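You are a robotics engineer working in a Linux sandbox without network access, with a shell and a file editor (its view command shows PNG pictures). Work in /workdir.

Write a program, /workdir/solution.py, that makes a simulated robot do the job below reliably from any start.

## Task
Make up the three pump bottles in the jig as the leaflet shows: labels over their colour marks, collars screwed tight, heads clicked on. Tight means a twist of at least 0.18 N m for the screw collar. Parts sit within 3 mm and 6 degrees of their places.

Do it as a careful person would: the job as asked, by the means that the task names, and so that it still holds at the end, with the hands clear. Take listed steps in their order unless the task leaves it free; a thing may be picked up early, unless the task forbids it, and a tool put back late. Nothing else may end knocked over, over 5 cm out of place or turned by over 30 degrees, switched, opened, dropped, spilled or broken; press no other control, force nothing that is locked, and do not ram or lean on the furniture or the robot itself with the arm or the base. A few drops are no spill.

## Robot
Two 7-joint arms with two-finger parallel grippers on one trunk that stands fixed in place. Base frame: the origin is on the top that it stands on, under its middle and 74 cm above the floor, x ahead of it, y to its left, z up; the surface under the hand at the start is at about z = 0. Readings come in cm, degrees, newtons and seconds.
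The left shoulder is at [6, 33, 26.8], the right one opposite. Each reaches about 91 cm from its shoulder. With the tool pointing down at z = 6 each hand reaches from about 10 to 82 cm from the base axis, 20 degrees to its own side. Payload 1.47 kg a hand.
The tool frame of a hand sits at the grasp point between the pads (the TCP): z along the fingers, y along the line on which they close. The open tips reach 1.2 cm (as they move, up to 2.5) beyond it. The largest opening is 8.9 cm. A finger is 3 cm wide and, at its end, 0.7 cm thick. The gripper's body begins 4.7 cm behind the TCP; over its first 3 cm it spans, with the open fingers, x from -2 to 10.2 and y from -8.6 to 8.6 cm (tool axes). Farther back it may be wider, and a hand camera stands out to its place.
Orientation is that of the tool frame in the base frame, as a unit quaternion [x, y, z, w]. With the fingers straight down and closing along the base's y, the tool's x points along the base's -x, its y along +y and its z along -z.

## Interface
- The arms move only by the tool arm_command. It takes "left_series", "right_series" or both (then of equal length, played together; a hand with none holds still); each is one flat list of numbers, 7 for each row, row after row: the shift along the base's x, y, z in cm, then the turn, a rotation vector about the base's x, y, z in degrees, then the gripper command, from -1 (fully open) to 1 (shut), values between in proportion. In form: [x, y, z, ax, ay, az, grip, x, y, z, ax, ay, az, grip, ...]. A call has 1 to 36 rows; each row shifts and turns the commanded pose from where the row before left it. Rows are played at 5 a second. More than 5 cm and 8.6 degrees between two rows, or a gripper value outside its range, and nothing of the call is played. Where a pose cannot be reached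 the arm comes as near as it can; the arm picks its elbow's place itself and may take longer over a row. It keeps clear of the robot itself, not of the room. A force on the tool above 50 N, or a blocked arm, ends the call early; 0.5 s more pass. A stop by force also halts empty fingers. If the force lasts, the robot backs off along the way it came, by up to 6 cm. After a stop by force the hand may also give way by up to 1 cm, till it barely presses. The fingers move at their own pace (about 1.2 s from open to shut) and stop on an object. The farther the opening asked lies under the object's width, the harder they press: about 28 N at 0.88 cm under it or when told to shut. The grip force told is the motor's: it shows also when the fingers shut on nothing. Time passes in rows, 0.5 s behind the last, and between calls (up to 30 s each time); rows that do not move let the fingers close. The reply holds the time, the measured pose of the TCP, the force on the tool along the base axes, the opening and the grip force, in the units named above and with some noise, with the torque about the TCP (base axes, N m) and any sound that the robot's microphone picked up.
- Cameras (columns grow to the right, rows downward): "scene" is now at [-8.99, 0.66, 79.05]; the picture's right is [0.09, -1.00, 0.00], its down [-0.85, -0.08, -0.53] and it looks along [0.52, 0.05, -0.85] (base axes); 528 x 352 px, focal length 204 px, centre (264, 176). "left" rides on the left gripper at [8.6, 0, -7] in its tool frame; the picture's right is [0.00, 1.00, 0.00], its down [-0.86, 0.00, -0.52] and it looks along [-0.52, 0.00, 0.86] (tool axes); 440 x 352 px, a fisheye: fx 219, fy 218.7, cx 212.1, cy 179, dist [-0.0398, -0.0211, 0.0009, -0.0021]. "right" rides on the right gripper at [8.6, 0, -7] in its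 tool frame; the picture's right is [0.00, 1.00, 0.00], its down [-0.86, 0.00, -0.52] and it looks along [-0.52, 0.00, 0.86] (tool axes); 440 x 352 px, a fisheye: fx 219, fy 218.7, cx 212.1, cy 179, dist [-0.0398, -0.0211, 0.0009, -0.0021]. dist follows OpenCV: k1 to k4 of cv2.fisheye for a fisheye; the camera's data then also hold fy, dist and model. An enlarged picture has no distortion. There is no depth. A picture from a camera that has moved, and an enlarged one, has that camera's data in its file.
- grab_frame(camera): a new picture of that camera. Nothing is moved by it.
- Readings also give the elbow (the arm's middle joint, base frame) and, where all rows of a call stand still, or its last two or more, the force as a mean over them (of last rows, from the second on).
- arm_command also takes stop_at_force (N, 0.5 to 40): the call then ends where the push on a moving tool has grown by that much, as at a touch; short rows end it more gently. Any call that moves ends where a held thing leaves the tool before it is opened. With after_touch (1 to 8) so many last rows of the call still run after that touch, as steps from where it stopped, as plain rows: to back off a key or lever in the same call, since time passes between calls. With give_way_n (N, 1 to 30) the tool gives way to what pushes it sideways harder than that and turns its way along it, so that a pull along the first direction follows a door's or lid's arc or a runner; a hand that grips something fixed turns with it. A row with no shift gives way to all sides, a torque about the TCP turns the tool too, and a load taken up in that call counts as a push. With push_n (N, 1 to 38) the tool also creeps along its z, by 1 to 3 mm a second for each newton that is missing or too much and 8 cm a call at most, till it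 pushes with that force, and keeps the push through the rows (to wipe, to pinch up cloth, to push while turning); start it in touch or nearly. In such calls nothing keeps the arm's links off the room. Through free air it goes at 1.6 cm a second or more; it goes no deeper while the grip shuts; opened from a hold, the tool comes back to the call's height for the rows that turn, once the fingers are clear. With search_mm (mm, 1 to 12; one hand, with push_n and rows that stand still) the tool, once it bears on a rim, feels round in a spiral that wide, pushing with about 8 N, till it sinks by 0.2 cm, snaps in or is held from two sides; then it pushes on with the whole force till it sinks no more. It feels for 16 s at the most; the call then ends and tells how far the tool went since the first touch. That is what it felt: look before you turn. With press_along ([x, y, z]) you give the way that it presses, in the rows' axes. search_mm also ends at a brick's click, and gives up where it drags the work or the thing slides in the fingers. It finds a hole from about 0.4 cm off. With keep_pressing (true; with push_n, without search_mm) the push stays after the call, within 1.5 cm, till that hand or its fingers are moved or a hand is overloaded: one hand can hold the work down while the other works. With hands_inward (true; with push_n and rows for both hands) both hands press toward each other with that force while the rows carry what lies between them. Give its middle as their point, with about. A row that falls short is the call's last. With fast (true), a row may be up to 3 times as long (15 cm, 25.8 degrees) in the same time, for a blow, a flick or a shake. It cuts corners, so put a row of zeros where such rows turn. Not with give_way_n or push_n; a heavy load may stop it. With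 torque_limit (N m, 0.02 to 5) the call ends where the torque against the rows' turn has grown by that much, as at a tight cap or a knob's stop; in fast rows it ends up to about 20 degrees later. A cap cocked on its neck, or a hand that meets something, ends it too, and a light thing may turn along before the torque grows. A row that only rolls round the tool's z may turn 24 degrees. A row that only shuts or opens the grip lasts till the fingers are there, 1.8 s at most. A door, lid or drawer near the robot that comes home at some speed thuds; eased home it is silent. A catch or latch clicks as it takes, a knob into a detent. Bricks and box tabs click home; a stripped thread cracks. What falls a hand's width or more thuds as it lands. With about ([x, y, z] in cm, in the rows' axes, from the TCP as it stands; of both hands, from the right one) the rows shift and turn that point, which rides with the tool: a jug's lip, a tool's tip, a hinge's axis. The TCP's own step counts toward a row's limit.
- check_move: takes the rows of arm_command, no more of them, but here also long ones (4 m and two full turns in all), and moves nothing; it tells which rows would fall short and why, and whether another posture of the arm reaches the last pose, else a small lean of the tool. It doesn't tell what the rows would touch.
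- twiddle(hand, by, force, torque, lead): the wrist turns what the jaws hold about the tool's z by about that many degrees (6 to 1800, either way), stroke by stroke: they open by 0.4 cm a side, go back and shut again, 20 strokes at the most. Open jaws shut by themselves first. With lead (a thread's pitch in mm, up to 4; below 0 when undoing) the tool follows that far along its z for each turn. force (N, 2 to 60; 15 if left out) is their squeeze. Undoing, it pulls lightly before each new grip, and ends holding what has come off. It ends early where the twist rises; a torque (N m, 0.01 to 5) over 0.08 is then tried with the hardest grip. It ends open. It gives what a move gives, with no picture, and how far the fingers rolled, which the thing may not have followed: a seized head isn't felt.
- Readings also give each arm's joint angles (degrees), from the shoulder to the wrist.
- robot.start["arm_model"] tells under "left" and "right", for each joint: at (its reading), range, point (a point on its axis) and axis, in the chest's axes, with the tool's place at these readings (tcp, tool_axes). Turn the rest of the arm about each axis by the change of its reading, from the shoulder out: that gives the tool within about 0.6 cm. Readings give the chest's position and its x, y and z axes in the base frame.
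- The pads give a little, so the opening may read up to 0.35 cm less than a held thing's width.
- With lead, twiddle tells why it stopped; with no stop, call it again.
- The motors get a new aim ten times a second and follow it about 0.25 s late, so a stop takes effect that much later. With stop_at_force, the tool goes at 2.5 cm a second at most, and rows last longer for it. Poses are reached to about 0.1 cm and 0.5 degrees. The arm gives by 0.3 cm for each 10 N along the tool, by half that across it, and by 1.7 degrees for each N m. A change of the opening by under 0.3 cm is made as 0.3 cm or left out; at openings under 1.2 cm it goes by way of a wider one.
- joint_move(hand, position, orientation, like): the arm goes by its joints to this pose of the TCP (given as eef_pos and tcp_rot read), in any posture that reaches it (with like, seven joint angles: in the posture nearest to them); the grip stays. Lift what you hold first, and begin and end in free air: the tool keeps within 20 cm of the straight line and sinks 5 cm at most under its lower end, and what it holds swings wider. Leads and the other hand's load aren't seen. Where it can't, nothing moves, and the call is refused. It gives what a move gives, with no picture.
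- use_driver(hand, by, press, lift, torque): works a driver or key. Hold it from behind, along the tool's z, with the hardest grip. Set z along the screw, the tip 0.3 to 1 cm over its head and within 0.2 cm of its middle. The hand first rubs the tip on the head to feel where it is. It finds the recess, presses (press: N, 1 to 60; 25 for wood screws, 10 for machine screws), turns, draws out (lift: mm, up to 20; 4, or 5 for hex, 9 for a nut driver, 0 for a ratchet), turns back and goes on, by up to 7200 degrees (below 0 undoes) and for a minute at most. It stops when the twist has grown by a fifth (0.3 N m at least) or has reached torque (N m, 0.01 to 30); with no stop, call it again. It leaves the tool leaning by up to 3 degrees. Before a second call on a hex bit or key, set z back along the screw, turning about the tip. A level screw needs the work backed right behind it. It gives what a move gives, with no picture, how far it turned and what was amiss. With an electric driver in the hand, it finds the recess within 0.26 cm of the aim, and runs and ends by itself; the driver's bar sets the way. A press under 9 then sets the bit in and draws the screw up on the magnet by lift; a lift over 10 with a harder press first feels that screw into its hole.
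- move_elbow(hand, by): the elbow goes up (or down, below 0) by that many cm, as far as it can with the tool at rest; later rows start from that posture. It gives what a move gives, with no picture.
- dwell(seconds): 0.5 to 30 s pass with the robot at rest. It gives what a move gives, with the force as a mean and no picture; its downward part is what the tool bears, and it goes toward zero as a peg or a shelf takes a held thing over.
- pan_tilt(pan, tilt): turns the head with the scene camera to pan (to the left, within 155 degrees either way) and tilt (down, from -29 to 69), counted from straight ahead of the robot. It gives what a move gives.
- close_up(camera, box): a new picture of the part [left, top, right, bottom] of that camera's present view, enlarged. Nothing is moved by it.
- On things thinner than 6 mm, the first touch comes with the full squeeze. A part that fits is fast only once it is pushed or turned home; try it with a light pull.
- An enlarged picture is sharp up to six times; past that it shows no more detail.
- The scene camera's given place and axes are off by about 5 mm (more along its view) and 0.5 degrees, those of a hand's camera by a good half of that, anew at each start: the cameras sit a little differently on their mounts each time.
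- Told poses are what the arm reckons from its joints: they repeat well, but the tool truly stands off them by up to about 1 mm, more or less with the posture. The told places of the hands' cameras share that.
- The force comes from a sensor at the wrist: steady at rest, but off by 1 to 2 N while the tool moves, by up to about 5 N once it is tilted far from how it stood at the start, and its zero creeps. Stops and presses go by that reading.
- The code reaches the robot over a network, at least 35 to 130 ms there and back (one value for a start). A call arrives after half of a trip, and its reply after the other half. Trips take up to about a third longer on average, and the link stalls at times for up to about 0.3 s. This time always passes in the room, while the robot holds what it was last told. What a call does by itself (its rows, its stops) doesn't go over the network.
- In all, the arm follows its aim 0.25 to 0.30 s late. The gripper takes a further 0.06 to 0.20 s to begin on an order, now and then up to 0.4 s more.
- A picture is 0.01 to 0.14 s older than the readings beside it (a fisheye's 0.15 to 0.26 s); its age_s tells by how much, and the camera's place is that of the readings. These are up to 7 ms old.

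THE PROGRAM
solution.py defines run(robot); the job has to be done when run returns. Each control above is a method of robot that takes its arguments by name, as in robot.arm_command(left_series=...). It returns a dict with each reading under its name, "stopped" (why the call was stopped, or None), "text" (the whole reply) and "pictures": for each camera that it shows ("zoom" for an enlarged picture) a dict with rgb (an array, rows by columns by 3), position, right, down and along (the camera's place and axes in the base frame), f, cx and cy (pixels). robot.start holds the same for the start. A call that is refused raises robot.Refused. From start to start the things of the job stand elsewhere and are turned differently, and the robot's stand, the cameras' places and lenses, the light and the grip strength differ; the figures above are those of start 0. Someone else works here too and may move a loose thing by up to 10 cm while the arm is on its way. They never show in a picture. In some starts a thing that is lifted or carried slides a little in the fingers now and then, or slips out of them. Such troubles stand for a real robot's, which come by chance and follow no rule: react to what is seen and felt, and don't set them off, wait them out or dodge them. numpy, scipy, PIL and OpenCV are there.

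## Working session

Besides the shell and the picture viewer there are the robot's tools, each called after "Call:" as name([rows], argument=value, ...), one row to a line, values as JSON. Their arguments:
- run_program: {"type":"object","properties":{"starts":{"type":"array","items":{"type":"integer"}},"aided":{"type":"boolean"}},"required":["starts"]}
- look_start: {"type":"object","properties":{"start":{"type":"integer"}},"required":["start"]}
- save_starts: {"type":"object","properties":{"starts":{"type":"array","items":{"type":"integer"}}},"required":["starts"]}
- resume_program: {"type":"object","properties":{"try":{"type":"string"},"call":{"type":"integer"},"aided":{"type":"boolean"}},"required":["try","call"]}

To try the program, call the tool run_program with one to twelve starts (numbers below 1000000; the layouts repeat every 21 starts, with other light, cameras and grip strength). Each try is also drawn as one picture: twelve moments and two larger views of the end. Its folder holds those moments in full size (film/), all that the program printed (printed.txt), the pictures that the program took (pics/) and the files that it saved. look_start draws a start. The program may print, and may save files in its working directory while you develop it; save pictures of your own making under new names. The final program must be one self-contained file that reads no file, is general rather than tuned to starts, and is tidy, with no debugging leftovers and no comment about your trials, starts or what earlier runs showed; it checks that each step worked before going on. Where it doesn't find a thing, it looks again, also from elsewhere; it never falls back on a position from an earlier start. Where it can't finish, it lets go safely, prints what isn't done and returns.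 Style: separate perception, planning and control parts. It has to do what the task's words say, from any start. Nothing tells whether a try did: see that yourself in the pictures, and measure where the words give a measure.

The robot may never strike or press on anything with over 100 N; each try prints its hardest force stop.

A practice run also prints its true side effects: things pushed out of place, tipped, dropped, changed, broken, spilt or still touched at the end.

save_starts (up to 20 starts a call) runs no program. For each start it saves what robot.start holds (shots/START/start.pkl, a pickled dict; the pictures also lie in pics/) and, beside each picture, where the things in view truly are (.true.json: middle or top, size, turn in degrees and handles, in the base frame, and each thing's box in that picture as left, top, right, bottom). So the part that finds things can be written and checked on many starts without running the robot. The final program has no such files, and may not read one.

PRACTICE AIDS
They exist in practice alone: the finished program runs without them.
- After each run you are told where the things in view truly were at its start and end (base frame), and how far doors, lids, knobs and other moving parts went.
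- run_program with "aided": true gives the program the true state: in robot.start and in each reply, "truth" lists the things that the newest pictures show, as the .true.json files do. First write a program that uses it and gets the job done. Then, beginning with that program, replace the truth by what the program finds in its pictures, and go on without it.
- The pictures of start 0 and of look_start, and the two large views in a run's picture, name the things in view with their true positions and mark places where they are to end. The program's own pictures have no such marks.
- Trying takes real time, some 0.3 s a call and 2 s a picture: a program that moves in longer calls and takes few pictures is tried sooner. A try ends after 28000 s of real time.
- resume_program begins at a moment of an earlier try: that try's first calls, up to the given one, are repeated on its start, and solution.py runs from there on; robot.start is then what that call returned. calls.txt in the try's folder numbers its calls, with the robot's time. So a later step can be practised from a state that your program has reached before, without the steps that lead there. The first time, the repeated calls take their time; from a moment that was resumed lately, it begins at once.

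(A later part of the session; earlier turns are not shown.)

```bash
cd /workdir; cat src/l_reach.py src/m_control.py
```

```text
RELEASE = 0.9


class Hold:
    """A way to hold a part: the tool's pose in the part's frame, and the openings on it and before."""

    def __init__(self, tool, width, opening, cost):
        self.tool, self.width, self.opening, self.cost = tool, width, opening, cost

    def moved(self, tool):
        return Hold(tool, self.width, self.opening, self.cost)


class Goal:
    """A pose in which a part is let go, `fall` above its rest: in a pocket's stack, or on the ground."""

    def __init__(self, rest, fall, cost, pocket=None):
        self.rest, self.fall, self.cost, self.pocket = rest, fall, cost, pocket
        self.T = shifted(rest, fall * UP)

    def moved(self, shift):
        return Goal(shifted(self.rest, shift), self.fall, self.cost, self.pocket)


@functools.cache
def hand_room(width, opening):
    """Spheres round the room that a hand needs to close from one opening to another."""
    spheres = hand_spheres(opening)
    spheres[:, 3] += 0.4 * (spheres[:, 2] < -2.5)
    closed = hand_spheres(width)
    return np.vstack([spheres, closed[closed[:, 2] > finger_reach(width) - 1]])


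@functools.cache
def ways_to_hold(kind, grip):
    """Tool poses in a part's frame that bring the pads onto a grip: poses, pitches, costs and groups.

    Pitch 0 is from the part's top; the poses of one group differ only by small shifts.
    """
    (low, high), reach = grip.heights, finger_reach(grip.width)
    line = np.outer(np.linspace(low, high, 25), UP)
    rolls = np.array([grip.frame @ pose(turn(UP, roll)) for roll in grip.rolls])
    centres = (high - 1.5, (low + high) / 2, low + 1.5) if high - low > 3 else ((low + high) / 2,)
    pitches = (0, 180, *(sign * pitch for pitch in (12, 25, 35, 45, 55, 65, 77, 90, 103, 125, 135, 145, 162) for sign in (1, -1)))
    shifts = list(itertools.product((0.1, 0.3, 0.55, 0.8, 1.1, 1.4), (0, -0.5, 0.5, -0.8, 0.8, -1.05, 1.05, -1.3, 1.3)))
    rows = []
    for group, (pitch, centre) in enumerate(itertools.product(pitches, centres)):
        R = turn((0, 1, 0), 180 + pitch)
        for bite, side in shifts:
            T = pose(R, centre * UP + R @ (side, 0, bite - reach))
            x, _, z = apply(inverse(T), line).T
            inset = np.minimum(np.minimum(1.55 - np.abs(x), reach - z), z - reach + 4)
            firmness = np.clip(inset / 0.5, 0, 1).mean() * (high - low) / min(high - low, 2.5)
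            if firmness > 0.3 and inset.max() > 0.4:
                cost = grip.cost + 3 * (1 - min(firmness, 1)) + 4 * max(0.6 - firmness, 0) + 0.2 * abs(side) + 0.1 * (high - centre) * (len(centres) > 1)
                rows += [(roll @ T, pitch, cost, group * len(rolls) + k) for k, roll in enumerate(rolls)]
    return tuple(map(np.array, zip(*rows)))


def raised(T, spheres, least):
    """A pose lifted till the spheres that ride with it are above all loose parts."""
    return shifted(T, max(least, PART_CEILING + 1 - lowest(carried(T, spheres))) * UP)


def drawn_back(T, distance):
    return shifted(T, -distance * T[:3, 2])


class Handling:
    """Chooses how a part is grasped and where it is put."""

    GROUND = ("table", "board")
    LEAST_GAP = 0.14
    GOOD_ENOUGH = 6.0

    def __init__(self, planner):
        self.planner, self.world = planner, planner.world

    def seats(self, part, pockets):
        """The goals that mount a part over one of the pockets."""
        kind, goals = part.kind, []
        yaws = (0,) if kind is BOTTLE else range(-180, 180, 15)
        for pocket, yaw, fall in itertools.product(pockets, yaws, (0, 1) if kind is COLLAR else (0,)):
            T = self.world.seat(kind, pocket) @ pose(turn(UP, yaw), kind.perch * UP)
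            goals.append(Goal(T, fall, 1 + abs(yaw) / 200 if kind is HEAD and yaw else 3 * fall, pocket))
        return sorted(goals, key=lambda goal: goal.cost)

    def free_spots(self, part, R, falls=(0,)):
        """The goals that lay a part, turned by R and any yaw, on roomy level ground near the jig."""
        world, around = self.world, np.array([level(a) for a in range(0, 360, 45)])
        places = world.grounded(apply(world.bench, grid((-26, 14), (-36, 52), 0, 2.0).reshape(-1, 3)))
        radius = np.linalg.norm((part.kind.points - part.kind.middle) @ R[:2].T, axis=1).max() + 1
        even = np.ptp(world.grounded(places[:, None] + radius * around)[..., 2], axis=1) < 0.1
        places = places[even & (places[:, 2] < BOARD_TOP + 1) & world.on_table(places, 8)]
        probes = np.column_stack([places + UP, np.full(len(places), radius + 1.5)])[:, None]
        room = self.planner.space([part, *self.GROUND]).clearance(probes)
        tall = Space([thing for thing in world.fixtures() if thing.name in ("post", "walls", "leaflet")])
        headroom = tall.clearance(np.column_stack([places + 20 * UP, np.full(len(places), 18.0)])[:, None])
        elbow_room = cdist(places[:, :2], [arm.kin.shoulder[:2] for arm in self.planner.arms]).min(axis=1)
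        costs = (np.linalg.norm(places - world.bench[:3, 3], axis=1) / 30 - room / 2.5
                 + np.maximum(0, 3 - headroom) / 4 + np.maximum(0, 27 - elbow_room) / 4)
        costs[room <= 0] = np.inf
        goals = []
        for _ in range(6):
            best = np.argmin(costs)
            if np.isfinite(costs[best]):
                goals += [Goal(part.kind.laid(turn(UP, yaw) @ R, places[best]), fall, costs[best] + 2 + 3 * fall)
                          for yaw in range(0, 360, 30) for fall in falls]
            costs[np.linalg.norm(places - places[best], axis=1) < 7] = np.inf
        return sorted(goals, key=lambda goal: goal.cost)

    def rack_spots(self, part):
        """The goals that stand a part, as it is, on the rack, where a level hand can get at it."""
        R, goals = part.kind.levelled(part.T[:3, :3]), []
        for place, yaw in itertools.product(RACK_SHELVES, range(-60, 61, 30)):
            turned = turn(UP, bearing(self.world.bench[:3, 0]) + yaw - bearing(R[:, 0])) @ R
            goals.append(Goal(part.kind.laid(turned, apply(self.world.bench, (*place, RACK_TOP))), 0, abs(yaw) / 60))
        return sorted(goals, key=lambda goal: goal.cost)

    def _support(self, kind, goal):
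        """The things right under a goal."""
        if goal.pocket is None:
            height = apply(goal.T, kind.points)[:, 2].min() - goal.fall
            return [Thing("ground", [block((-30, 30), (-30, 30), (height - 9, height))], pose(None, goal.T[:3, 3] * (1, 1, 0)))]
        stack = [part for part in self.world.parts if part.pocket == goal.pocket and part.kind is not kind]
        return stack + [thing for thing in self.world.fixtures() if thing.name == "jig"] * (kind is BOTTLE)

    def holds(self, part, goals, steepest):
        """The holds that leave the hand room at the part and over the goals, the best first."""
        kind, planner, best = part.kind, self.planner, {}
        highest = max(goals, key=lambda goal: goal.fall)
        own, support = Space([Thing(kind.name, kind.pieces, pose())]), Space(self._support(kind, highest))
        on_rack = part.middle[2] > RACK_TOP
        under, flattest = ((*self.GROUND, "rack"), 0.25) if on_rack else (self.GROUND, -0.22)
        ground = Space([thing for thing in self.world.fixtures() if thing.name in under])
        others = planner.space([part, *under])
        for grip, spare in itertools.product(kind.grips, (1.8, 0.9)):
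            tools, pitches, costs, groups = ways_to_hold(kind, grip)
            at_part, at_goal = part.T @ tools, highest.T @ tools
            keep = np.flatnonzero((np.abs(pitches) <= steepest) & (at_part[:, 2, 2] < flattest)
                                  & (np.abs(at_part[:, 2, 1]) < 0.62) & (at_goal[:, 2, 2] < 0.6))
            room, letting_go = (hand_room(grip.width, grip.width + more) for more in (spare, RELEASE))
            for space, poses, spheres, least in ((ground, at_part, room, self.LEAST_GAP),
                                                 (support, at_goal, letting_go, 0.1),
                                                 (own, tools, hand_room(grip.width + 0.5, grip.width + spare), 0.2),
                                                 (others, at_part, room, self.LEAST_GAP)):
                keep = keep[space.clearance(carried(poses[keep], spheres)) > least] if len(keep) else keep
            if not len(keep):
                continue
            hands = carried(at_part[keep], room)
            total = (costs[keep] + 0.6 * (spare < 1) + np.abs(pitches[keep]) / 60 + 2.5 * np.abs(at_part[keep, 2, 1])
                     + np.degrees(np.arccos(-at_part[keep, 2, 2].clip(-1, 1))) / 50
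                     + 2 * np.maximum(0, 1 - others.clearance(hands)) + 3 * np.maximum(0, 0.35 - ground.clearance(hands))
                     + 3 * np.maximum(0, 0.5 - support.clearance(carried(at_goal[keep], letting_go))))
            for k, cost in zip(keep, total):
                if (grip, groups[k]) not in best or cost < best[grip, groups[k]].cost:
                    best[grip, groups[k]] = Hold(tools[k], grip.width, grip.width + spare, cost)
        return sorted(best.values(), key=lambda hold: hold.cost)

    @staticmethod
    def _clear_of(part, hold):
        """How far the tool has to draw back to have its finger tips clear of the part."""
        return min(finger_reach(hold.width) - apply(inverse(hold.tool), part.kind.points)[:, 2].min() + 1.2, 7.0)

    def pick_course(self, part, hold):
        """Tool poses above the part, just before it, on it, and with it lifted."""
        hand, grasp = hand_room(hold.width, hold.opening), part.T @ hold.tool
        ready = drawn_back(grasp, self._clear_of(part, hold))
        load = np.vstack([hand, carried(inverse(hold.tool), part.kind.spheres)])
        return [raised(ready, hand, 1), ready, grasp, raised(grasp, load, 4)]

    def put_course(self, part, hold, goal):
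        """Tool poses above the goal, on it, clear of the part, and lifted away."""
        hand, release = hand_room(hold.width, hold.width + RELEASE), goal.T @ hold.tool
        clear = drawn_back(release, self._clear_of(part, hold))
        load = np.vstack([hand, carried(inverse(hold.tool), part.kind.spheres)])
        return [raised(release, load, 4 if goal.pocket is None else part.kind.hover), release, clear, raised(clear, hand, 2)]

    @staticmethod
    def _gaps(courses, spheres, space):
        """The least gap of the spheres along each course."""
        courses = np.array(courses)
        halfway = courses[:, 1:].copy()
        halfway[..., :3, 3] = (courses[:, 1:, :3, 3] + courses[:, :-1, :3, 3]) / 2
        return space.clearance(carried(np.concatenate([courses, halfway], axis=1), spheres)).min(axis=1)

    def put_station(self, arm, part, hold, goals):
        """The best station to put a held part at one of the goals, and that goal; or None."""
        planner, hand = self.planner, hand_room(hold.width, hold.width + RELEASE)
        space = planner.space([part])
        courses = np.array([self.put_course(part, hold, goal) for goal in goals])
        free = np.flatnonzero(self._gaps(courses, hand, space) > 0.08)
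        if not len(free):
            return None
        bulk = hand[hand[:, 2] < -2.5]
        costs = np.array([goals[k].cost for k in free]) + np.maximum(0, 1.5 - self._gaps(courses[free], bulk, space))
        station = planner.best_station([arm], courses[free], costs, space)
        return station and (station, goals[free[station.choice]])

    def pick_station(self, part, goals, steepest=180, arms=None):
        """The best station to grasp a part such that it can be put at one of the goals, and the hold; or None."""
        planner, space = self.planner, self.planner.space([part])
        holds, best, tries = self.holds(part, goals, steepest) if goals else [], None, 0
        for first in range(0, min(len(holds), 240), 24):
            batch = [(hold, self.pick_course(part, hold)) for hold in holds[first:first + 24]]
            batch = [(hold, course) for hold, course in batch
                     if self._gaps([course], hand_room(hold.width, hold.opening), space)[0] > self.LEAST_GAP]
            options = [(hold, station) for arm in arms or planner.arms if batch
                       for (hold, _), station in zip(batch, planner.stations(arm, [c for _, c in batch], space)) if station]
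            for hold, station in sorted(options, key=lambda option: option[0].cost + option[1].cost):
                station.cost += hold.cost
                tries += 1 + 5 * bool(best)
                if tries > 60 or best and station.cost + goals[0].cost + 0.5 > best[0].cost:
                    break
                put = self.put_station(station.arm, part, hold, goals)
                if put and (not best or station.cost + put[0].cost < best[0].cost):
                    station.cost += put[0].cost
                    best = (station, hold)
            if best or tries > 60:
                break
        return best

    def choices(self, part, pockets):
        """Sets of goals for a part, from the plainest way to mount it to a mere move into the open.

        Each comes with the steepest pitch of the hold, and with a cost for what is left to do after it.
        """
        kind, seats = part.kind, self.seats(part, pockets)
        if part.tilt < (20 if kind is BOTTLE else 120):
            yield seats, 0, 0
            yield seats, 35, 0
        if kind is not INSERT and 10 < part.tilt < 120:
            yield self.free_spots(part, np.eye(3)), 90, 0
        if kind is not BOTTLE:
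            yield seats, 110, 0
        if part.tilt > 120:
            if kind is not BOTTLE and part.middle[2] < RACK_TOP:
                yield self.rack_spots(part), 180, 0
            for R, _ in kind.rests:
                if abs(R[2, 2]) < 0.5:
                    yield self.free_spots(part, R, (0, 0.4, 0.8)), 180, 4
        yield self.free_spots(part, kind.levelled(part.T[:3, :3])), 180, 6

    def plan(self, part, pockets):
        """The station and hold to grasp a part by, and the goals to take it to; or None."""
        best, least = None, math.inf
        for goals, steepest, left in self.choices(part, pockets):
            found = self.pick_station(part, goals, steepest) if least > self.GOOD_ENOUGH + left else None
            if found and found[0].cost + left < least:
                best, least = (*found, goals), found[0].cost + left
        return best

    def overhead_station(self, part, height, yaws, rolls, opening):
        """The best station to work straight down on a mounted part, with the tool rolled to and fro."""
        courses = []
        for yaw in yaws:
            T = pose(axes(-UP, level(yaw)), np.append(part.T[:2, 3], height))
            turned = [pose(turn(UP, roll) @ T[:3, :3], T[:3, 3]) for roll in rolls]
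            courses.append([shifted(T, 7 * UP), T, *turned, shifted([T, *turned][-1], 7 * UP)])
        space = self.planner.space([p for p in self.world.parts if p.pocket == part.pocket])
        hand = hand_room(opening, opening)
        gaps = np.array([space.clearance(carried(straight(course, 3), hand)).min() for course in courses])
        free = np.flatnonzero(gaps > self.LEAST_GAP)
        return self.planner.best_station(self.planner.arms, [courses[k] for k in free], np.maximum(0, 2 - gaps[free]), space)


# ---------------------------------------------------------------------------------------------
# Control: the arms and their grippers.
# ---------------------------------------------------------------------------------------------

class Setback(Exception):
    """A step has not worked and can be tried anew."""


class Stuck(Exception):
    """The job cannot go on."""


class Link:
    """The connection to the robot, with its latest readings."""

    def __init__(self, robot):
        self.robot = robot
        self.readings = dict(robot.start)
        self.settled = True

    def call(self, control, **arguments):
        try:
            reply = getattr(self.robot, control)(**arguments)
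        except self.robot.Refused as refusal:
            raise Setback(f"{control} was refused: {refusal}") from None
        self.readings.update(reply)
        if control not in ("grab_frame", "close_up"):
            self.settled = control == "dwell"
        return reply

    def settle(self):
        if not self.settled:
            self.call("dwell", seconds=0.5)


class Arm:
    def __init__(self, link, name):
        self.link, self.name = link, name
        self.kin = Kinematics(link.readings["arm_model"][name], np.array(link.readings["chest position"]))
        self.opening = min(self.width, WIDEST)
        self.held, self.hold = None, None

    def _reading(self, what):
        return np.array(self.link.readings[f"{self.name}_{what}"], float)

    @property
    def tool(self):
        return pose(Rotation.from_quat(self._reading("tcp_rot")).as_matrix(), self._reading("eef_pos"))

    @property
    def joints(self):
        return np.radians(self._reading("joint angles"))

    @property
    def width(self):
        return float(self._reading("grip_width"))

    @property
    def force(self):
        return self._reading("force")

    @property
    def holding(self):
        """Whether the part that was taken is still between the fingers."""
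        return self.held is not None and self.width > self.hold.width - 0.55

    @property
    def held_pose(self):
        return self.tool @ inverse(self.hold.tool)

    def load(self):
        """Spheres round the hand and the part in it, in the tool frame."""
        spheres = hand_spheres(self.width)
        if self.held is None:
            return spheres
        return np.vstack([spheres, carried(inverse(self.hold.tool), self.held.kind.spheres)])

    def play(self, rows, **options):
        grip = float(np.clip(1 - 2 * self.opening / WIDEST, -1, 1))
        series = [float(v) for row in rows for v in (*row, grip)]
        return self.link.call("arm_command", **{f"{self.name}_series": series}, **options)

    def set_opening(self, width):
        self.opening = width
        self.play([np.zeros(6)])

    def _line(self, goal, step, **options):
        """Moves the tool straight toward a pose, `step` cm a row; returns why it was stopped, or None."""
        start = self.tool
        distance, degrees = gap(start, goal)
        count = max(1, math.ceil(max(distance / step, degrees / 6)))
        row = np.append(goal[:3, 3] - start[:3, 3], np.degrees(rot_log(goal[:3, :3] @ start[:3, :3].T))) / count
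        for first in range(0, count, 36):
            stopped = self.play([row] * min(36, count - first), **options)["stopped"]
            if stopped:
                return stopped
        return None

    def move(self, goal, step=1.5):
        stopped = self._line(goal, step)
        if stopped:
            raise Setback(f"the {self.name} hand was {stopped}")

    def touch(self, goal, force, step=0.4):
        """Moves toward a pose till the push has grown by `force`; tells whether it has."""
        stopped = self._line(goal, step, stop_at_force=force)
        self.link.settle()
        if self.held and not self.holding:
            raise Setback(f"the {self.held.name} has left the fingers")
        return bool(stopped)

    def place(self, goal, tolerance=0.04):
        """Brings the tool to a pose through free air and takes out what error is left."""
        for _ in range(4):
            self.move(goal)
            self.link.settle()
            distance, degrees = gap(self.tool, goal)
            if distance < tolerance and degrees < 0.3:
                return
        if distance > 0.2 or degrees > 1.5:
            raise Setback(f"the {self.name} hand stays {distance:.1f} cm and {degrees:.0f} degrees off its aim")

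    def twiddle(self, degrees, torque, lead):
        """Turns what is between the fingers, stroke by stroke; tells whether the twist reached the torque."""
        reply = self.link.call("twiddle", hand=self.name, by=degrees, force=20, torque=torque, lead=lead)
        self.opening = self.width
        return "torque" in (reply["stopped"] or "")

    def travel(self, route):
        for q in route:
            T = self.kin.tool(q[None])[0]
            reply = self.link.call("joint_move", hand=self.name, position=T[:3, 3].tolist(),
                                   orientation=Rotation.from_matrix(T[:3, :3]).as_quat().tolist(),
                                   like=np.degrees(q).tolist())
            if reply["stopped"] or gap(self.tool, T)[0] > 1.5:
                raise Setback(f"the {self.name} arm was stopped on its way: {reply['stopped']}")


class Mover:
    """Takes one arm to a station while the other keeps out of its way."""

    def __init__(self, planner):
        self.planner = planner
        self.resting = set()

    def go(self, station):
        arm, other = station.arm, self.planner.other(station.arm)
        busy = arm.kin.spheres(station.trace[::2], Planner.HAND_BULK).reshape(-1, 4)
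        standing = other.kin.spheres(other.joints[None], Planner.HAND_BULK)[:, np.count_nonzero(other.kin.link_of < 2):]
        if other not in self.resting or sphere_gaps(standing, busy)[0] < 5:
            self.park(other, busy)
        self.resting.discard(arm)
        self._travel(station)

    def park(self, arm, busy=None):
        station = self.planner.rest(arm, busy)
        if station is None:
            raise Setback(f"the {arm.name} arm has no place to wait")
        self._travel(station)
        self.resting.add(arm)

    def _travel(self, station):
        route = self.planner.route(station.arm, station.trace[0])
        if route is None:
            raise Setback(f"the {station.arm.name} arm finds no free way")
        station.arm.travel(route)
```

```bash
cd /workdir; cat src/p_eyes.py src/q_skills.py
```

```text
# ---------------------------------------------------------------------------------------------
# Looking: moves the cameras and keeps the world up to date.
# ---------------------------------------------------------------------------------------------

class Cameras:
    """Takes pictures."""

    def __init__(self, link, arms):
        self.link, self.arms = link, {arm.name: arm for arm in arms}
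        self.cameras = {name: Camera(name) for name in ("scene", *self.arms)}
        self.pictures = dict(link.readings["pictures"])

    def _view(self, name, picture):
        spheres = [arm.kin.spheres(arm.joints[None], hand_spheres(arm.width))[0] for arm in self.arms.values()]
        if name in self.arms:
            told = self.arms[name].tool @ CAMERA_MOUNT
        else:
            told = pose(axes(picture["along"], picture["right"]), picture["position"])
        return View(self.cameras[name], picture, told, np.vstack(spheres))

    def whole(self, name):
        self.link.settle()
        self.pictures[name] = self.link.call("grab_frame", camera=name)["pictures"][name]
        return self._view(name, self.pictures[name])

    def close(self, name, point, radius):
        """An enlarged picture of a ball of that radius round a point."""
        self.link.settle()
        frame = self._view(name, self.pictures[name])
        local = frame.local(point)
        half = np.clip(frame.focal[0] * radius / np.linalg.norm(local), frame.size[0] / 12, frame.size[1] / 2 - 1)
        middle = np.clip(frame.pixels(local), half, frame.size - half)
        reply = self.link.call("close_up", camera=name, box=[*map(float, middle - half), *map(float, middle + half)])
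        return self._view(name, reply["pictures"]["zoom"])

    def find_world(self):
        """A first rough world from the head's camera, which looks about if it has to."""
        for aim in (None, (0, 55), (25, 55), (-25, 55), (0, 40)):
            if aim:
                self.link.call("pan_tilt", pan=aim[0], tilt=aim[1])
            view = self.whole("scene")
            bench, score = find_bench(view)
            if score > 0.4:
                return World(bench, find_leaflet(view, bench))
        raise Stuck("the board with the jig is not to be seen")


def toward(azimuth):
    """Rates the sides from which a camera may look by their nearness to one side."""
    return lambda side: abs(wrap(side - azimuth)) / 30


def apart(azimuths):
    """Rates the sides from which a camera may look by how much they differ from some others."""
    return lambda side: sum(max(0, 110 - abs(wrap(side - azimuth))) / 25 for azimuth in azimuths)


class Eyes:
    """Finds and measures things with the hands' cameras."""

    GLIMPSED, FOUND, SURE = 0.22, 0.33, 0.5
    # Places on the bench to look at, each with the side to look from.
    SWEEPS = (((3, 32, 0), (-8, 34, -90), (0, 30, 180), (-8, 0, 0), (3, 0, 180), (3, -32, 0), (-8, -34, 90), (0, -30, 180)),
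              ((20, 34, 90), (0, 50, 0), (-25, 45, 0), (-24, 16, 60), (-24, -16, -60), (-22, -48, 45), (20, -32, -90),
               (10, -10, -90), (10, 10, 90)))

    def __init__(self, cameras, mover):
        self.cameras, self.mover = cameras, mover
        self.planner, self.world, self.arms = mover.planner, mover.planner.world, mover.planner.arms
        self.views = []

    def _go(self, target, distance, azimuth_cost, slants=(27, 42), beyond=None, arm=None):
        """Takes a hand's camera to a view of a point, if possible the nearer hand's; returns its arm."""
        arms = sorted(self.arms, key=lambda a: math.dist(a.kin.shoulder, target) - 10 * (a not in self.mover.resting))
        for chosen in [arm] * 2 if arm else arms * 2:
            station = self.planner.viewpoint([chosen], target, distance, azimuth_cost, slants, beyond)
            try:
                if station:
                    self.mover.go(station)
                    return chosen
            except Setback as setback:
                print(f"Trying another viewpoint: {setback}.")
        raise Setback("no camera can be brought to look")

    def calibrate(self, arm):
        """Finds the jig and the errors of a hand's camera together, from views all round the jig."""
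        world, camera, views = self.world, self.cameras.cameras[arm.name], []
        target = apply(world.bench, JigTop.middle)
        for side in (180, 90, 0, -90, 135, 45, -45, -135):
            self._go(target, 32, toward(bearing(arm.kin.shoulder - target) + side), (22, 35), arm=arm)
            views.append(self.cameras.close(arm.name, target, 15))
            self.views.append(self.cameras.whole(arm.name))
            if len(views) >= 4:
                fit = Fit(JigTop, centre_jig(views[-4], world.bench), views, None, (2, 2, 0.05, 0.05, 0.05, 3),
                          (1, 0.6, 0.3, 0.2, 0.15), cameras=[camera])
                if fit.score > self.SURE:
                    world.bench, world.doubt = fit.T, 0.0
                    return balance(camera, views, world.bench)
                camera.correction = np.eye(4)
        raise Setback(f"the {arm.name} camera does not make out the jig")

    def read_marks(self):
        world, views = self.world, []
        target = apply(world.bench, (JIG_SPAN[0][0] - 1, 0, JIG_TOP - 1))
        for azimuth in (150, 210, 180, 120, 240):
            arm = self._go(target, 26, toward(azimuth), (45, 55))
            views.append(self.cameras.close(arm.name, target, 13))
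            world.marks = read_marks(world, views)
            if world.marks:
                return
        raise Setback("the colour marks cannot be read")

    def survey(self):
        """Looks for the parts whose places are not known, till all are found or all places are searched."""
        world, views, ruled_out = self.world, self.views, []
        sweeps = [[(apply(world.bench, (x, y, 2)), side) for x, y, side in sweep] for sweep in self.SWEEPS]
        if world.last_seen is not None:
            sweeps.insert(0, [(world.grounded(world.last_seen) + 2 * UP, side) for side in (180, 60, -60)])
        self.views = []
        for sweep in sweeps:
            for target, side in sweep:
                views.append(self.cameras.whole(self._go(target, 40, toward(side), (15, 27)).name))
            for part in world.missing():
                self._find(part, views, ruled_out)
            if not world.missing():
                break
        world.surveyed, world.last_seen = True, None

    def _find(self, part, views, ruled_out):
        """Adds a part to the world if the views, and where they leave doubt a closer look, show it."""
        for fit, pocket in candidates(self.world, part, views, ruled_out):
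            part.T, part.pocket = fit.T, pocket
            if fit.score < self.GLIMPSED:
                return
            ruled_out.append((part.name, part.middle))
            if fit.score > self.SURE and pocket is None or self.locate(part):
                self.world.parts.append(part)
                return

    def _close_view(self, arm, part):
        return self.cameras.close(arm.name, part.middle, part.shape.size + 1.5)

    def locate(self, part):
        """Measures a part from near by, and a standing bottle's label too; tells whether it is there."""
        world, views, side, found = self.world, [], None, False
        while len(views) < (5 if found else 3):
            cost = apart([bearing(view.eye - part.middle) for view in views]) if side is None else toward(side)
            arm = self._go(part.middle, 18 + 1.3 * part.shape.size, cost, (27, 42) if side is None else (42, 55), part)
            views.append(self._close_view(arm, part))
            if len(views) > 1:
                fit = measure(world, part, views[-3:])
                found = bool(fit) and fit.score > self.FOUND and min(fit.scores.values()) > self.GLIMPSED
            if found:
                part.T = fit.T
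                if part.kind is not BOTTLE or part.tilt > 20 or turn_to_label(world, part, views):
                    break
                side = bearing(part.T[:3, 0])
        return found

    def confirm(self, arm, part):
        """Takes a last look at a part from the hand that is about to touch it."""
        spread = (0.3, 0.3, 0.05, 0.2, 0.2, 3)
        fit = refit(self.world, part, [self._close_view(arm, part)], spread)
        distance, degrees = gap(fit.T, part.T)
        print("confirm", part.name, round(fit.score, 2), fit.T[:3, 3] - part.T[:3, 3], round(degrees, 1), fit.T[:3, 3])  # DEV
        if fit.score < self.GLIMPSED or distance > 0.5:
            raise Setback(f"the {part.name} is not where it was")
        part.T = fit.T

    def measure_hold(self, arm):
        """Finds how the part now sits in the hand."""
        part, T = arm.held, arm.held_pose
        view = self.cameras.close(arm.name, apply(T, part.kind.middle), part.kind.size + 1.5)
        if not arm.holding:
            raise Setback(f"the {part.name} has left the fingers")
        fit = fit_in_hand(part, T, view, arm.tool, arm.hold.width)
        D = inverse(arm.tool) @ fit.T @ arm.hold.tool; m = apply(inverse(arm.hold.tool), part.kind.middle); print("in hand", part.name, round(fit.score, 2), apply(D, m) - m, np.degrees(rot_log(D[:3, :3])))  # DEV
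        if fit.score > self.GLIMPSED:
            arm.hold = arm.hold.moved(inverse(fit.T) @ arm.tool)

    def aim(self, arm, pocket):
        """The shift from where a held part's seat was thought to be to where its hand's camera sees it."""
        world, kind = self.world, arm.held.kind
        before, support = world.seat(kind, pocket)[:3, 3], world.under(kind, pocket)
        things, spread = [Thing(kind.name, kind.pieces, arm.held_pose)], (0.3, 0.3, 0.02, 0.1, 0.1, 3)
        if support:
            fit = refit(world, support, [self._close_view(arm, support)], spread, hidden_by=things)
            print("aim", support.name, round(fit.score, 2), fit.T[:3, 3] - support.T[:3, 3], fit.T[:3, 3])  # DEV
            if fit.score < self.GLIMPSED:
                support.fast = False
                raise Setback(f"the {support.name} is not to be seen in its place")
            support.T = fit.T
            return world.seat(kind, pocket)[:3, 3] - before
        view = self.cameras.close(arm.name, before + kind.entry * UP, 9)
        fit = Fit(JigTop, world.bench, [view], None, spread, FINE, [view.cover(things + world.parts)])
        shift = apply(fit.T @ inverse(world.bench), before) - before
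        print("aim jig", round(fit.score, 2), shift)  # DEV
        return shift * (1, 1, 0) * (fit.score > self.FOUND)

    def inspect(self, parts):
        """Measures mounted parts from two sides; those that are not there have to be looked for."""
        world, views = self.world, {part: [] for part in parts}
        target = np.mean([part.middle for part in parts], axis=0)
        for azimuth in (135, 225):
            arm = self._go(target - 3 * world.bench[:3, 0], 24, toward(azimuth), (45, 55))
            for part in parts:
                views[part].append(self._close_view(arm, part))
        for part in parts:
            fit = measure(world, part, views[part])
            print("inspect", part.name, part.pocket, round(fit.score, 2), fit.T[:3, 3] - world.seat(part.kind, part.pocket)[:3, 3], round(angle(fit.T[:3, 2], UP), 1), round(wrap(bearing(fit.T[:3, 0]) - 180), 1))  # DEV
            if fit.score > self.FOUND:
                part.T = fit.T
                if part.kind is BOTTLE:
                    turn_to_label(world, part, views[part])
            elif not self.locate(part):
                world.lose(part, part.middle)


# ---------------------------------------------------------------------------------------------
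# Skills: the single steps of the job.
# ---------------------------------------------------------------------------------------------

def spiral(step, rings):
    """Level offsets round a point, the nearest first."""
    return [np.zeros(3)] + [ring * step * level(60 * k / ring) for ring in range(1, rings + 1) for k in range(6 * ring)]


class Skills:
    SQUEEZE = 0.95
    TIGHT, LEAD = 0.3, 3.0
    HARDEST_PRESS = 42.0

    def __init__(self, eyes, handling):
        self.eyes, self.handling = eyes, handling
        self.mover, self.world = eyes.mover, eyes.world

    def pick(self, part, station, hold):
        """Grasps a part and lifts it above the other parts."""
        arm, (high, ready, *_) = station.arm, station.poses
        self.mover.go(station)
        arm.set_opening(hold.opening)
        try:
            self._approach(arm, ready, part)
            self.eyes.confirm(arm, part)
            _, ready, grasp, lifted = self.handling.pick_course(part, hold)
            arm.place(ready)
            self._approach(arm, grasp, part)
            self._grip(arm, hold.width, part)
        except Setback:
            arm.set_opening(hold.opening)
            arm.move(ready)
            arm.move(high)
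            raise
        self.world.parts.remove(part)
        arm.held, arm.hold = part, hold
        arm.move(lifted)

    @staticmethod
    def _approach(arm, goal, part):
        if arm.touch(goal, 5, step=0.5):
            raise Setback(f"the hand met something on its way to the {part.name}")

    def _grip(self, arm, width, part):
        arm.set_opening(width - self.SQUEEZE)
        print("grip", part.name, width, arm.width)  # DEV
        if abs(arm.width - width) > 0.35:
            raise Setback(f"the fingers have not got the {part.name} as they should")

    def put(self, arm, goals):
        """Takes the held part to one of the goals and lets it go there."""
        part = arm.held
        self.eyes.measure_hold(arm)
        found = self.handling.put_station(arm, part, arm.hold, goals)
        if not found:
            raise Setback(f"the {part.name} cannot be put down as it is held")
        station, goal = found
        self.mover.go(station)
        self.eyes.measure_hold(arm)
        if goal.pocket is not None:
            goal = goal.moved(self.eyes.aim(arm, goal.pocket))
        above, release, clear, away = self.handling.put_course(part, arm.hold, goal)
        if gap(release, station.poses[1])[1] > 8:
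            raise Setback(f"the {part.name} has turned in the fingers")
        try:
            if goal.pocket is None:
                self._set_down(arm, above, release, goal)
            else:
                self._fit_on(arm, above, release, goal)
        except Setback:
            arm.move(shifted(arm.tool, (above[2, 3] - arm.tool[2, 3]) * UP))
            raise
        offset = arm.tool[:3, 3] - release[:3, 3]
        arm.set_opening(arm.hold.width + RELEASE)
        arm.held, part.T, part.pocket = None, goal.rest, goal.pocket
        part.fast = goal.pocket is not None and not part.kind.perch
        self.world.parts.append(part)
        arm.move(shifted(clear, offset), step=0.8)
        arm.move(shifted(away, offset))

    @staticmethod
    def _set_down(arm, above, release, goal):
        arm.move(above)
        arm.move(shifted(release, 2 * UP))
        arm.touch(shifted(release, -0.5 * UP * (goal.fall == 0)), 4, step=0.25)
        print("set down", arm.tool[2, 3] - release[2, 3])  # DEV
        if arm.tool[2, 3] - release[2, 3] > 1.0:
            raise Setback(f"something is under the {arm.held.name}")

    @staticmethod
    def _fit_on(arm, above, release, goal):
        """Lowers the held part onto its seat; where it meets a rim, tries again a little to the side."""
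        kind = arm.held.kind
        arm.move(above)
        height = max(kind.entry - goal.fall, 0) + 0.6
        for offset in spiral(0.15, 2):
            arm.place(shifted(release, offset + height * UP))
            bottom = shifted(release, offset - 0.3 * UP * (goal.fall == 0))
            for force in (3, 8):
                arm.touch(bottom, force, step=0.3)
                height = arm.tool[2, 3] - release[2, 3]
                print("fit", arm.held.name, offset[:2], force, round(height, 2), arm.force)  # DEV
                if height < kind.caught:
                    return
            height += 0.5
            arm.move(shifted(arm.tool, 0.5 * UP))
        raise Setback(f"the {arm.held.name} does not go into its place")

    @contextlib.contextmanager
    def _over(self, part, depth, opening, yaws=range(0, 360, 15), rolls=()):
        """Brings a hand straight over a mounted part, and lifts it away afterwards.

        Yields the arm and the tool pose in which the finger tips are `depth` below the part's top.
        """
        height = part.T[2, 3] + part.kind.top - depth + finger_reach(opening)
        station = self.handling.overhead_station(part, height, yaws, rolls, opening)
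        if not station:
            raise Setback(f"no hand can get over the {part.name}")
        arm, work = station.arm, station.poses[1].copy()
        self.mover.go(station)
        arm.set_opening(opening)
        self.eyes.confirm(arm, part)
        work[:2, 3] = part.T[:2, 3]
        try:
            arm.place(shifted(work, (depth + 1) * UP))
            yield arm, work
        finally:
            if abs(arm.opening - opening) > 0.3:
                arm.set_opening(opening)
            arm.move(shifted(arm.tool, 7 * UP))

    def screw(self, collar):
        """Turns a collar down till the twist tells that it is tight."""
        with self._over(collar, 1.35, COLLAR.width + 1.5, rolls=(125, 0, -125, 0)) as (arm, work):
            self._approach(arm, work, collar)
            self._grip(arm, COLLAR.width, collar)
            arm.touch(shifted(work, -1.0 * UP), 4, step=0.2)
            print("collar touch", arm.tool[2, 3] - work[2, 3])  # DEV
            if not any(arm.twiddle(720, self.TIGHT, self.LEAD) for _ in range(3)):
                raise Setback("the collar does not get tight")
        collar.T[2, 3], collar.fast = self.world.seat(COLLAR, collar.pocket)[2, 3], True

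    def press(self, head):
        """Pushes a head home with the tips of the shut fingers, till it clicks."""
        with self._over(head, 0, 0) as (arm, work):
            if not arm.touch(shifted(work, -1.0 * UP), 3, step=0.2):
                raise Setback("the head is not on its stem")
            print("head touch", arm.tool[2, 3] - work[2, 3])  # DEV
            unloaded, clicked, steps = arm.force[2], False, 0
            while not clicked and arm.force[2] - unloaded < self.HARDEST_PRESS and steps < 25:
                drift = np.clip(work[:2, 3] - arm.tool[:2, 3], -0.05, 0.05)
                reply = arm.play([(*drift, -0.18, 0, 0, 0), np.zeros(6), np.zeros(6)])
                clicked, steps = bool(reply.get("heard")), steps + 1
                print("  press", arm.tool[:3, 3] - work[:3, 3], arm.force, reply.get("heard"))  # DEV
            arm.play([(0, 0, 0.36, 0, 0, 0)] * (steps // 2 + 2))
        head.T[2, 3], head.fast = self.world.seat(HEAD, head.pocket)[2, 3], True

    def turn_spout(self, head):
        """Turns a head that is home till its spout points to the front."""
        spout = bearing(head.T[:3, 0])
        front = bearing(self.world.seat(HEAD, head.pocket)[:3, 0])
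        with self._over(head, 1.15, HEAD.width + 1.4, (spout, spout + 180), [wrap(front - spout)]) as (arm, work):
            self._approach(arm, work, head)
            self._grip(arm, HEAD.width, head)
            R = turn(UP, wrap(front - spout) + wrap(spout - bearing(head.T[:3, 0])))
            for share in (0.5, 1):
                arm.move(between(work, pose(R @ work[:3, :3], work[:3, 3]), share))
            arm.link.settle()
            head.T = pose(R @ head.T[:3, :3], head.T[:3, 3])
```

```bash
cd /workdir; cat src/r_job.py dev.py cs.py build.py ed.py t16.py; ls; df -h . | tail -1
```

```text
# ---------------------------------------------------------------------------------------------
# The job: the leaflet's steps in their order.
# ---------------------------------------------------------------------------------------------

class Job:
    MOST_ROUNDS = 45
    SEATED, UPRIGHT, FACING = 0.25, 6.0, 3.0

    def __init__(self, robot):
        self.link = Link(robot)
        self.arms = [Arm(self.link, name) for name in ("left", "right")]
        cameras = Cameras(self.link, self.arms)
        self.world = cameras.find_world()
        planner = Planner(self.world, self.arms)
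        self.mover, self.handling = Mover(planner), Handling(planner)
        self.eyes = Eyes(cameras, self.mover)
        self.skills = Skills(self.eyes, self.handling)
        self.goals = []

    def attempt(self, step, *arguments, tries=3):
        """Repeats a step till it goes through without a setback."""
        for _ in range(tries):
            try:
                return step(*arguments)
            except Setback as setback:
                self.recover(setback)
        raise Stuck("a step keeps failing")

    def recover(self, setback):
        print(f"Setback: {setback}.")
        self.link.call("dwell", seconds=1.0)
        for arm in self.arms:
            if arm.held and not arm.holding:
                self.world.lose(arm.held, apply(arm.held_pose, arm.held.kind.middle))
                arm.held = None

    def do(self):
        for arm in self.arms:
            self.attempt(self.eyes.calibrate, arm)
        self.attempt(self.eyes.read_marks)
        for kind in STACK:
            for _ in range(self.MOST_ROUNDS):
                if self.attempt(self.advance, kind, tries=8):
                    break
            else:
                raise Stuck(f"the {kind.name}s do not get done")
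            print(f"The {kind.name}s are done.")

    def advance(self, kind):
        """Takes the next step with the parts of one kind; tells whether nothing is left to do."""
        world = self.world
        holder = next((arm for arm in self.arms if arm.held), None)
        mounted = [part for part in world.parts if part.kind is kind and part.pocket is not None]
        wanted = [part for part in world.loose(kind) if world.vacant(part)]
        if holder:
            self.deliver(holder)
        elif not world.surveyed:
            self.eyes.survey()
        elif not all(part.fast for part in mounted):
            self.fasten(next(part for part in mounted if not part.fast))
        elif wanted:
            self.fetch(wanted)
        else:
            return self.check(mounted)
        return False

    def fetch(self, parts):
        """Picks up one of the parts, those that lie awkwardly first, while most pockets are free."""
        for part in sorted(parts, key=lambda part: (part.tilt < 35, -part.middle[1])):
            if not self.eyes.locate(part):
                self.world.lose(part, part.middle)
                raise Setback(f"the {part.name} is no longer where it was")
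            plan = self.handling.plan(part, self.world.vacant(part))
            if plan:
                station, hold, self.goals = plan
                print("plan", part.name, part.T[:3, 3], round(part.tilt), station.arm.name, "cost %.1f w %.1f pitch %.0f" % (station.cost, hold.width, angle(hold.tool[:3, 2], -UP)), "mount" if self.goals[0].pocket is not None else "stage")  # DEV
                return self.skills.pick(part, station, hold)
        raise Setback(f"no {parts[0].kind.name} can be grasped")

    def deliver(self, arm):
        self.skills.put(arm, self.goals)

    def fasten(self, part):
        if part.kind is COLLAR:
            self.skills.screw(part)
        elif part.kind is HEAD:
            self.skills.press(part)
        part.fast = True

    def check(self, parts):
        """Looks whether mounted parts sit as they should, and has those that do not done again."""
        self.eyes.inspect(parts)
        good = self.world.surveyed
        for part in parts:
            seat = self.world.seat(part.kind, part.pocket)
            askew = abs(wrap(bearing(part.T[:3, 0]) - bearing(seat[:3, 0])))
            if part not in self.world.parts:
                continue
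            if part.T[2, 3] - seat[2, 3] > self.SEATED or part.tilt > self.UPRIGHT or part.kind is BOTTLE and askew > 45:
                print(f"The {part.name} does not sit right.")
                part.fast, good = False, False
                if not part.kind.perch:
                    part.pocket = None
            elif part.kind is HEAD and askew > self.FACING:
                self.skills.turn_spout(part)
                good = False
        return good

    def withdraw(self):
        for arm in self.arms:
            self.attempt(self.mover.park, arm)


def run(robot):
    job = Job(robot)
    try:
        job.do()
    except Stuck as reason:
        print(f"Giving up: {reason}.")
    job.withdraw()


import pickle as _pickle, time as _time, traceback as _tb
np.set_printoptions(precision=2, suppress=True, linewidth=170)
def _pack(r):
    r = dict(r)
    if r.get('pictures'):
        r['pictures'] = {k: dict(p, rgb=cv2.imencode('.png', np.ascontiguousarray(p['rgb']))[1].tobytes()) for k, p in r['pictures'].items()}
    return r
class Recorder:
    n = 0; t = 0
    def __init__(s, robot):
        s.robot = robot; s.start = robot.start; s.Refused = robot.Refused
        s.write(('start', {}, _pack(robot.start)))
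    def write(s, e):
        with open('log.pkl', 'ab') as f: _pickle.dump(e, f)
    def note(s, *a): s.write(('note', a, None))
    def __getattr__(s, name):
        def f(**kw):
            Recorder.n += 1
            try: r = getattr(s.robot, name)(**kw)
            except s.Refused as e:
                s.write((name, kw, str(e))); print('   REFUSED', name, e); raise
            Recorder.t = r.get('time', Recorder.t)
            if r.get('heard') or r.get('stopped') and 'as was asked' not in r['stopped']: print('   ##', name, r.get('stopped'), r.get('heard'))
            if name == 'twiddle': print('   twiddle', [k for k in r['text'].split('\n') if k.startswith(('fingers', 'strokes'))], r[kw['hand'] + '_eef_pos'])
            s.write((name, kw, _pack(r))); return r
        return f
_print = print
def print(*a):
    with open('log.txt', 'a') as f: _print(Recorder.n, round(Recorder.t), *a, file=f)
def _freeze(x):
    if isinstance(x, View): return ('@view', x.call, x.camera.correction.copy(), x.camera.white)
    if isinstance(x, Part): return ('@part', x.kind.name, x.colour, x.T.copy(), x.pocket, x.fast, id(x))
    if isinstance(x, Thing): return ('@thing', x.name, x.T.copy())
    if isinstance(x, World): return ('@world', x.bench, x.leaflet, x.marks, _freeze(x.parts))
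    if isinstance(x, (list, tuple)): return [_freeze(v) for v in x]
    if isinstance(x, dict): return {k: _freeze(v) for k, v in x.items()}
    return x.copy() if isinstance(x, np.ndarray) else x
_depth = [0]
def _spy(name):
    f = globals()[name]
    def g(*a, **k):
        if not _depth[0]:
            with open('cases.pkl', 'ab') as o: _pickle.dump((name, Recorder.n, _freeze(a), _freeze(k)), o)
        _depth[0] += 1
        try: return f(*a, **k)
        finally: _depth[0] -= 1
    globals()[name] = g
for _n in ('fit_in_hand', 'refit', 'measure', 'candidates', 'turn_to_label'): _spy(_n)
_init = View.__init__
def _init2(s, *a): _init(s, *a); s.call = Recorder.n
View.__init__ = _init2
_run = run
def run(robot):
    t0 = _time.time()
    try: _run(Recorder(robot))
    except Exception: print(_tb.format_exc()); _print('CRASH')
    print('end real %.0f cpu %.0f' % (_time.time() - t0, _time.process_time()))
# recorded perception cases
from lib import *
KIND={k.name:k for k in STACK}
class Run:
    def __init__(s,run):
        s.run=run; s.log=[e for e in readlog(run) if e[0]!='note']; s.st=unpack(s.log[0][2]); s.link=Link(Stub(s.st)); s.arms=[Arm(s.link,h) for h in('left','right')]; s.cams=Cameras(s.link,s.arms); s.cache={}
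        s.raw=[]
        with open(f'/workdir/runs/{run}/cases.pkl','rb') as f:
            while True:
                try: s.raw.append(pickle.load(f))
                except EOFError: break
    def at(s,n):
        k=n
        while not isinstance(s.log[k][2],dict) or 'time' not in s.log[k][2]: k-=1
        s.link.readings.update(s.log[k][2])
    def view(s,n):
        if n not in s.cache:
            if len(s.cache)>60: s.cache.clear()
            s.at(n); name,kw,r=s.log[n]; p=list(unpack(r)['pictures'].values())[0]; v=s.cams._view(kw['camera'],p); v.call=n; v.truth=r.get('truth'); v.zoom=name=='close_up'
            if kw['camera']!='scene': a=s.cams.arms[kw['camera']]; v.tool=a.tool; v.width=a.width
            s.cache[n]=v
        return s.cache[n]
    def thaw(s,x,m):
        if isinstance(x,tuple):
            if x[0]=='@view': v=s.view(x[1]); v.camera.correction,v.camera.white=x[2],x[3]; return v
            if x[0]=='@part':
                if x[6] not in m: p=m[x[6]]=Part(KIND[x[1]],x[3].copy(),x[2]); p.pocket,p.fast=x[4],x[5]
                return m[x[6]]
            if x[0]=='@thing': return Thing(x[1],KIND[x[1]].pieces,x[2])
            if x[0]=='@world': w=World(x[1],x[2]); w.marks=x[3]; w.parts=s.thaw(x[4],m); w.doubt=0; w.surveyed=True; return w
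        if isinstance(x,list): return [s.thaw(v,m) for v in x]
        if isinstance(x,dict): return {k:s.thaw(v,m) for k,v in x.items()}
        return x
    def cases(s,name,lo=0,hi=1e9):
        for n,c,a,k in s.raw:
            if n==name and lo<=c<=hi: m={}; yield c,s.thaw(a,m),s.thaw(k,m)
def truth_near(v,name,X):
    key={'bottle':'refill','head':'pump head'}.get(name,name); c=[t for t in v.truth or [] if key in t['name']]
    return min(c,key=lambda t:math.dist(t['centre'],X)) if c else None
def centre_of(kind,T): return apply(T,kind.middle+((1.05,0,0) if kind is HEAD else 0))
def draw(v,fit=None,gain=1.4,mask=None,text=None):
    im=np.clip(bgr(v)*gain,0,255).astype(np.uint8)
    if mask is not None: im[cv2.morphologyEx(mask,cv2.MORPH_GRADIENT,np.ones((2,2),np.uint8))>0]=(255,255,0)
    for e in fit.edges if fit else []:
        if e.view is v:
            for p,t,s in zip(v.project(apply(fit.T,e.points)),e.targets,e.strength):
                cv2.circle(im,tuple(np.rint(t).astype(int)),1,(0,int(255*s),int(255*(1-s))),-1); cv2.circle(im,tuple(np.rint(p).astype(int)),1,(255,0,255),-1)
    if text: cv2.putText(im,text,(4,16),0,.5,(0,255,255),1)
    return im
import glob,sys
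src=''.join(open(f).read() for f in sorted(glob.glob('/workdir/src/*.py')))
for f in sys.argv[1:]: src+=open(f).read()
open('/workdir/solution.py','w').write(src); compile(src,'solution.py','exec'); print(len(src.splitlines()),'lines')
def sub(f,a,b,n=1):
    f=f if '/' in f or f.endswith('.py') else __import__('glob').glob('/workdir/src/%s*.py'%f)[0]
    s=open(f).read(); assert a in s,(f,a); open(f,'w').write(s.replace(a,b) if n==0 else s.replace(a,b,n))
def span(f,a,b,new):
    """replace from marker a up to (not including) marker b (None = end)"""
    f=f if '/' in f or f.endswith('.py') else __import__('glob').glob('/workdir/src/%s*.py'%f)[0]
    s=open(f).read(); i=s.index(a); j=len(s) if b is None else s.index(b,i+1); open(f,'w').write(s[:i]+new+s[j:])
# truth of held parts vs planned
from cs import *
for run in sys.argv[1:]:
    R=Run(run); print(run)
    for c,(part,T,v,tool,w),k in R.cases('fit_in_hand'):
        t=truth_near(v,part.kind.name,centre_of(part.kind,T))
        if t: print(' ',c,part.name,'true-in-tool',(np.array(t['centre'])-tool[:3,3])@tool[:3,:3],'err',(np.array(t['centre'])-centre_of(part.kind,T))@tool[:3,:3],'tilt',t['tilt'],'yaw',round(wrap(t['yaw']-90-bearing(T[:3,0]),part.kind.symmetry or 1)))
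        if c>700 and run.endswith('17'): break
build.py
cam0.py
carve.py
cs.py
dev.py
ed.py
exp1.py
exp2.py
exp3.py
exp4.py
exp5.py
exp6.py
exp7.py
exp8.py
exp_util.py
fake.py
gather.py
kin0.py
lay.py
lib.py
meas.py
mont.py
ov.py
pics
replay.py
runs
shots
show.py
solution.py
src
start0
t1.py
t10.py
t11.py
t12.py
t13.py
t14.py
t15.py
t16.py
t17.py
t2.py
t3.py
t4.py
t5.py
t6.py
t7.py
t7s.py
t8.py
t9.py
v
/dev/vda        252G  2.1G   80G   3% /
```

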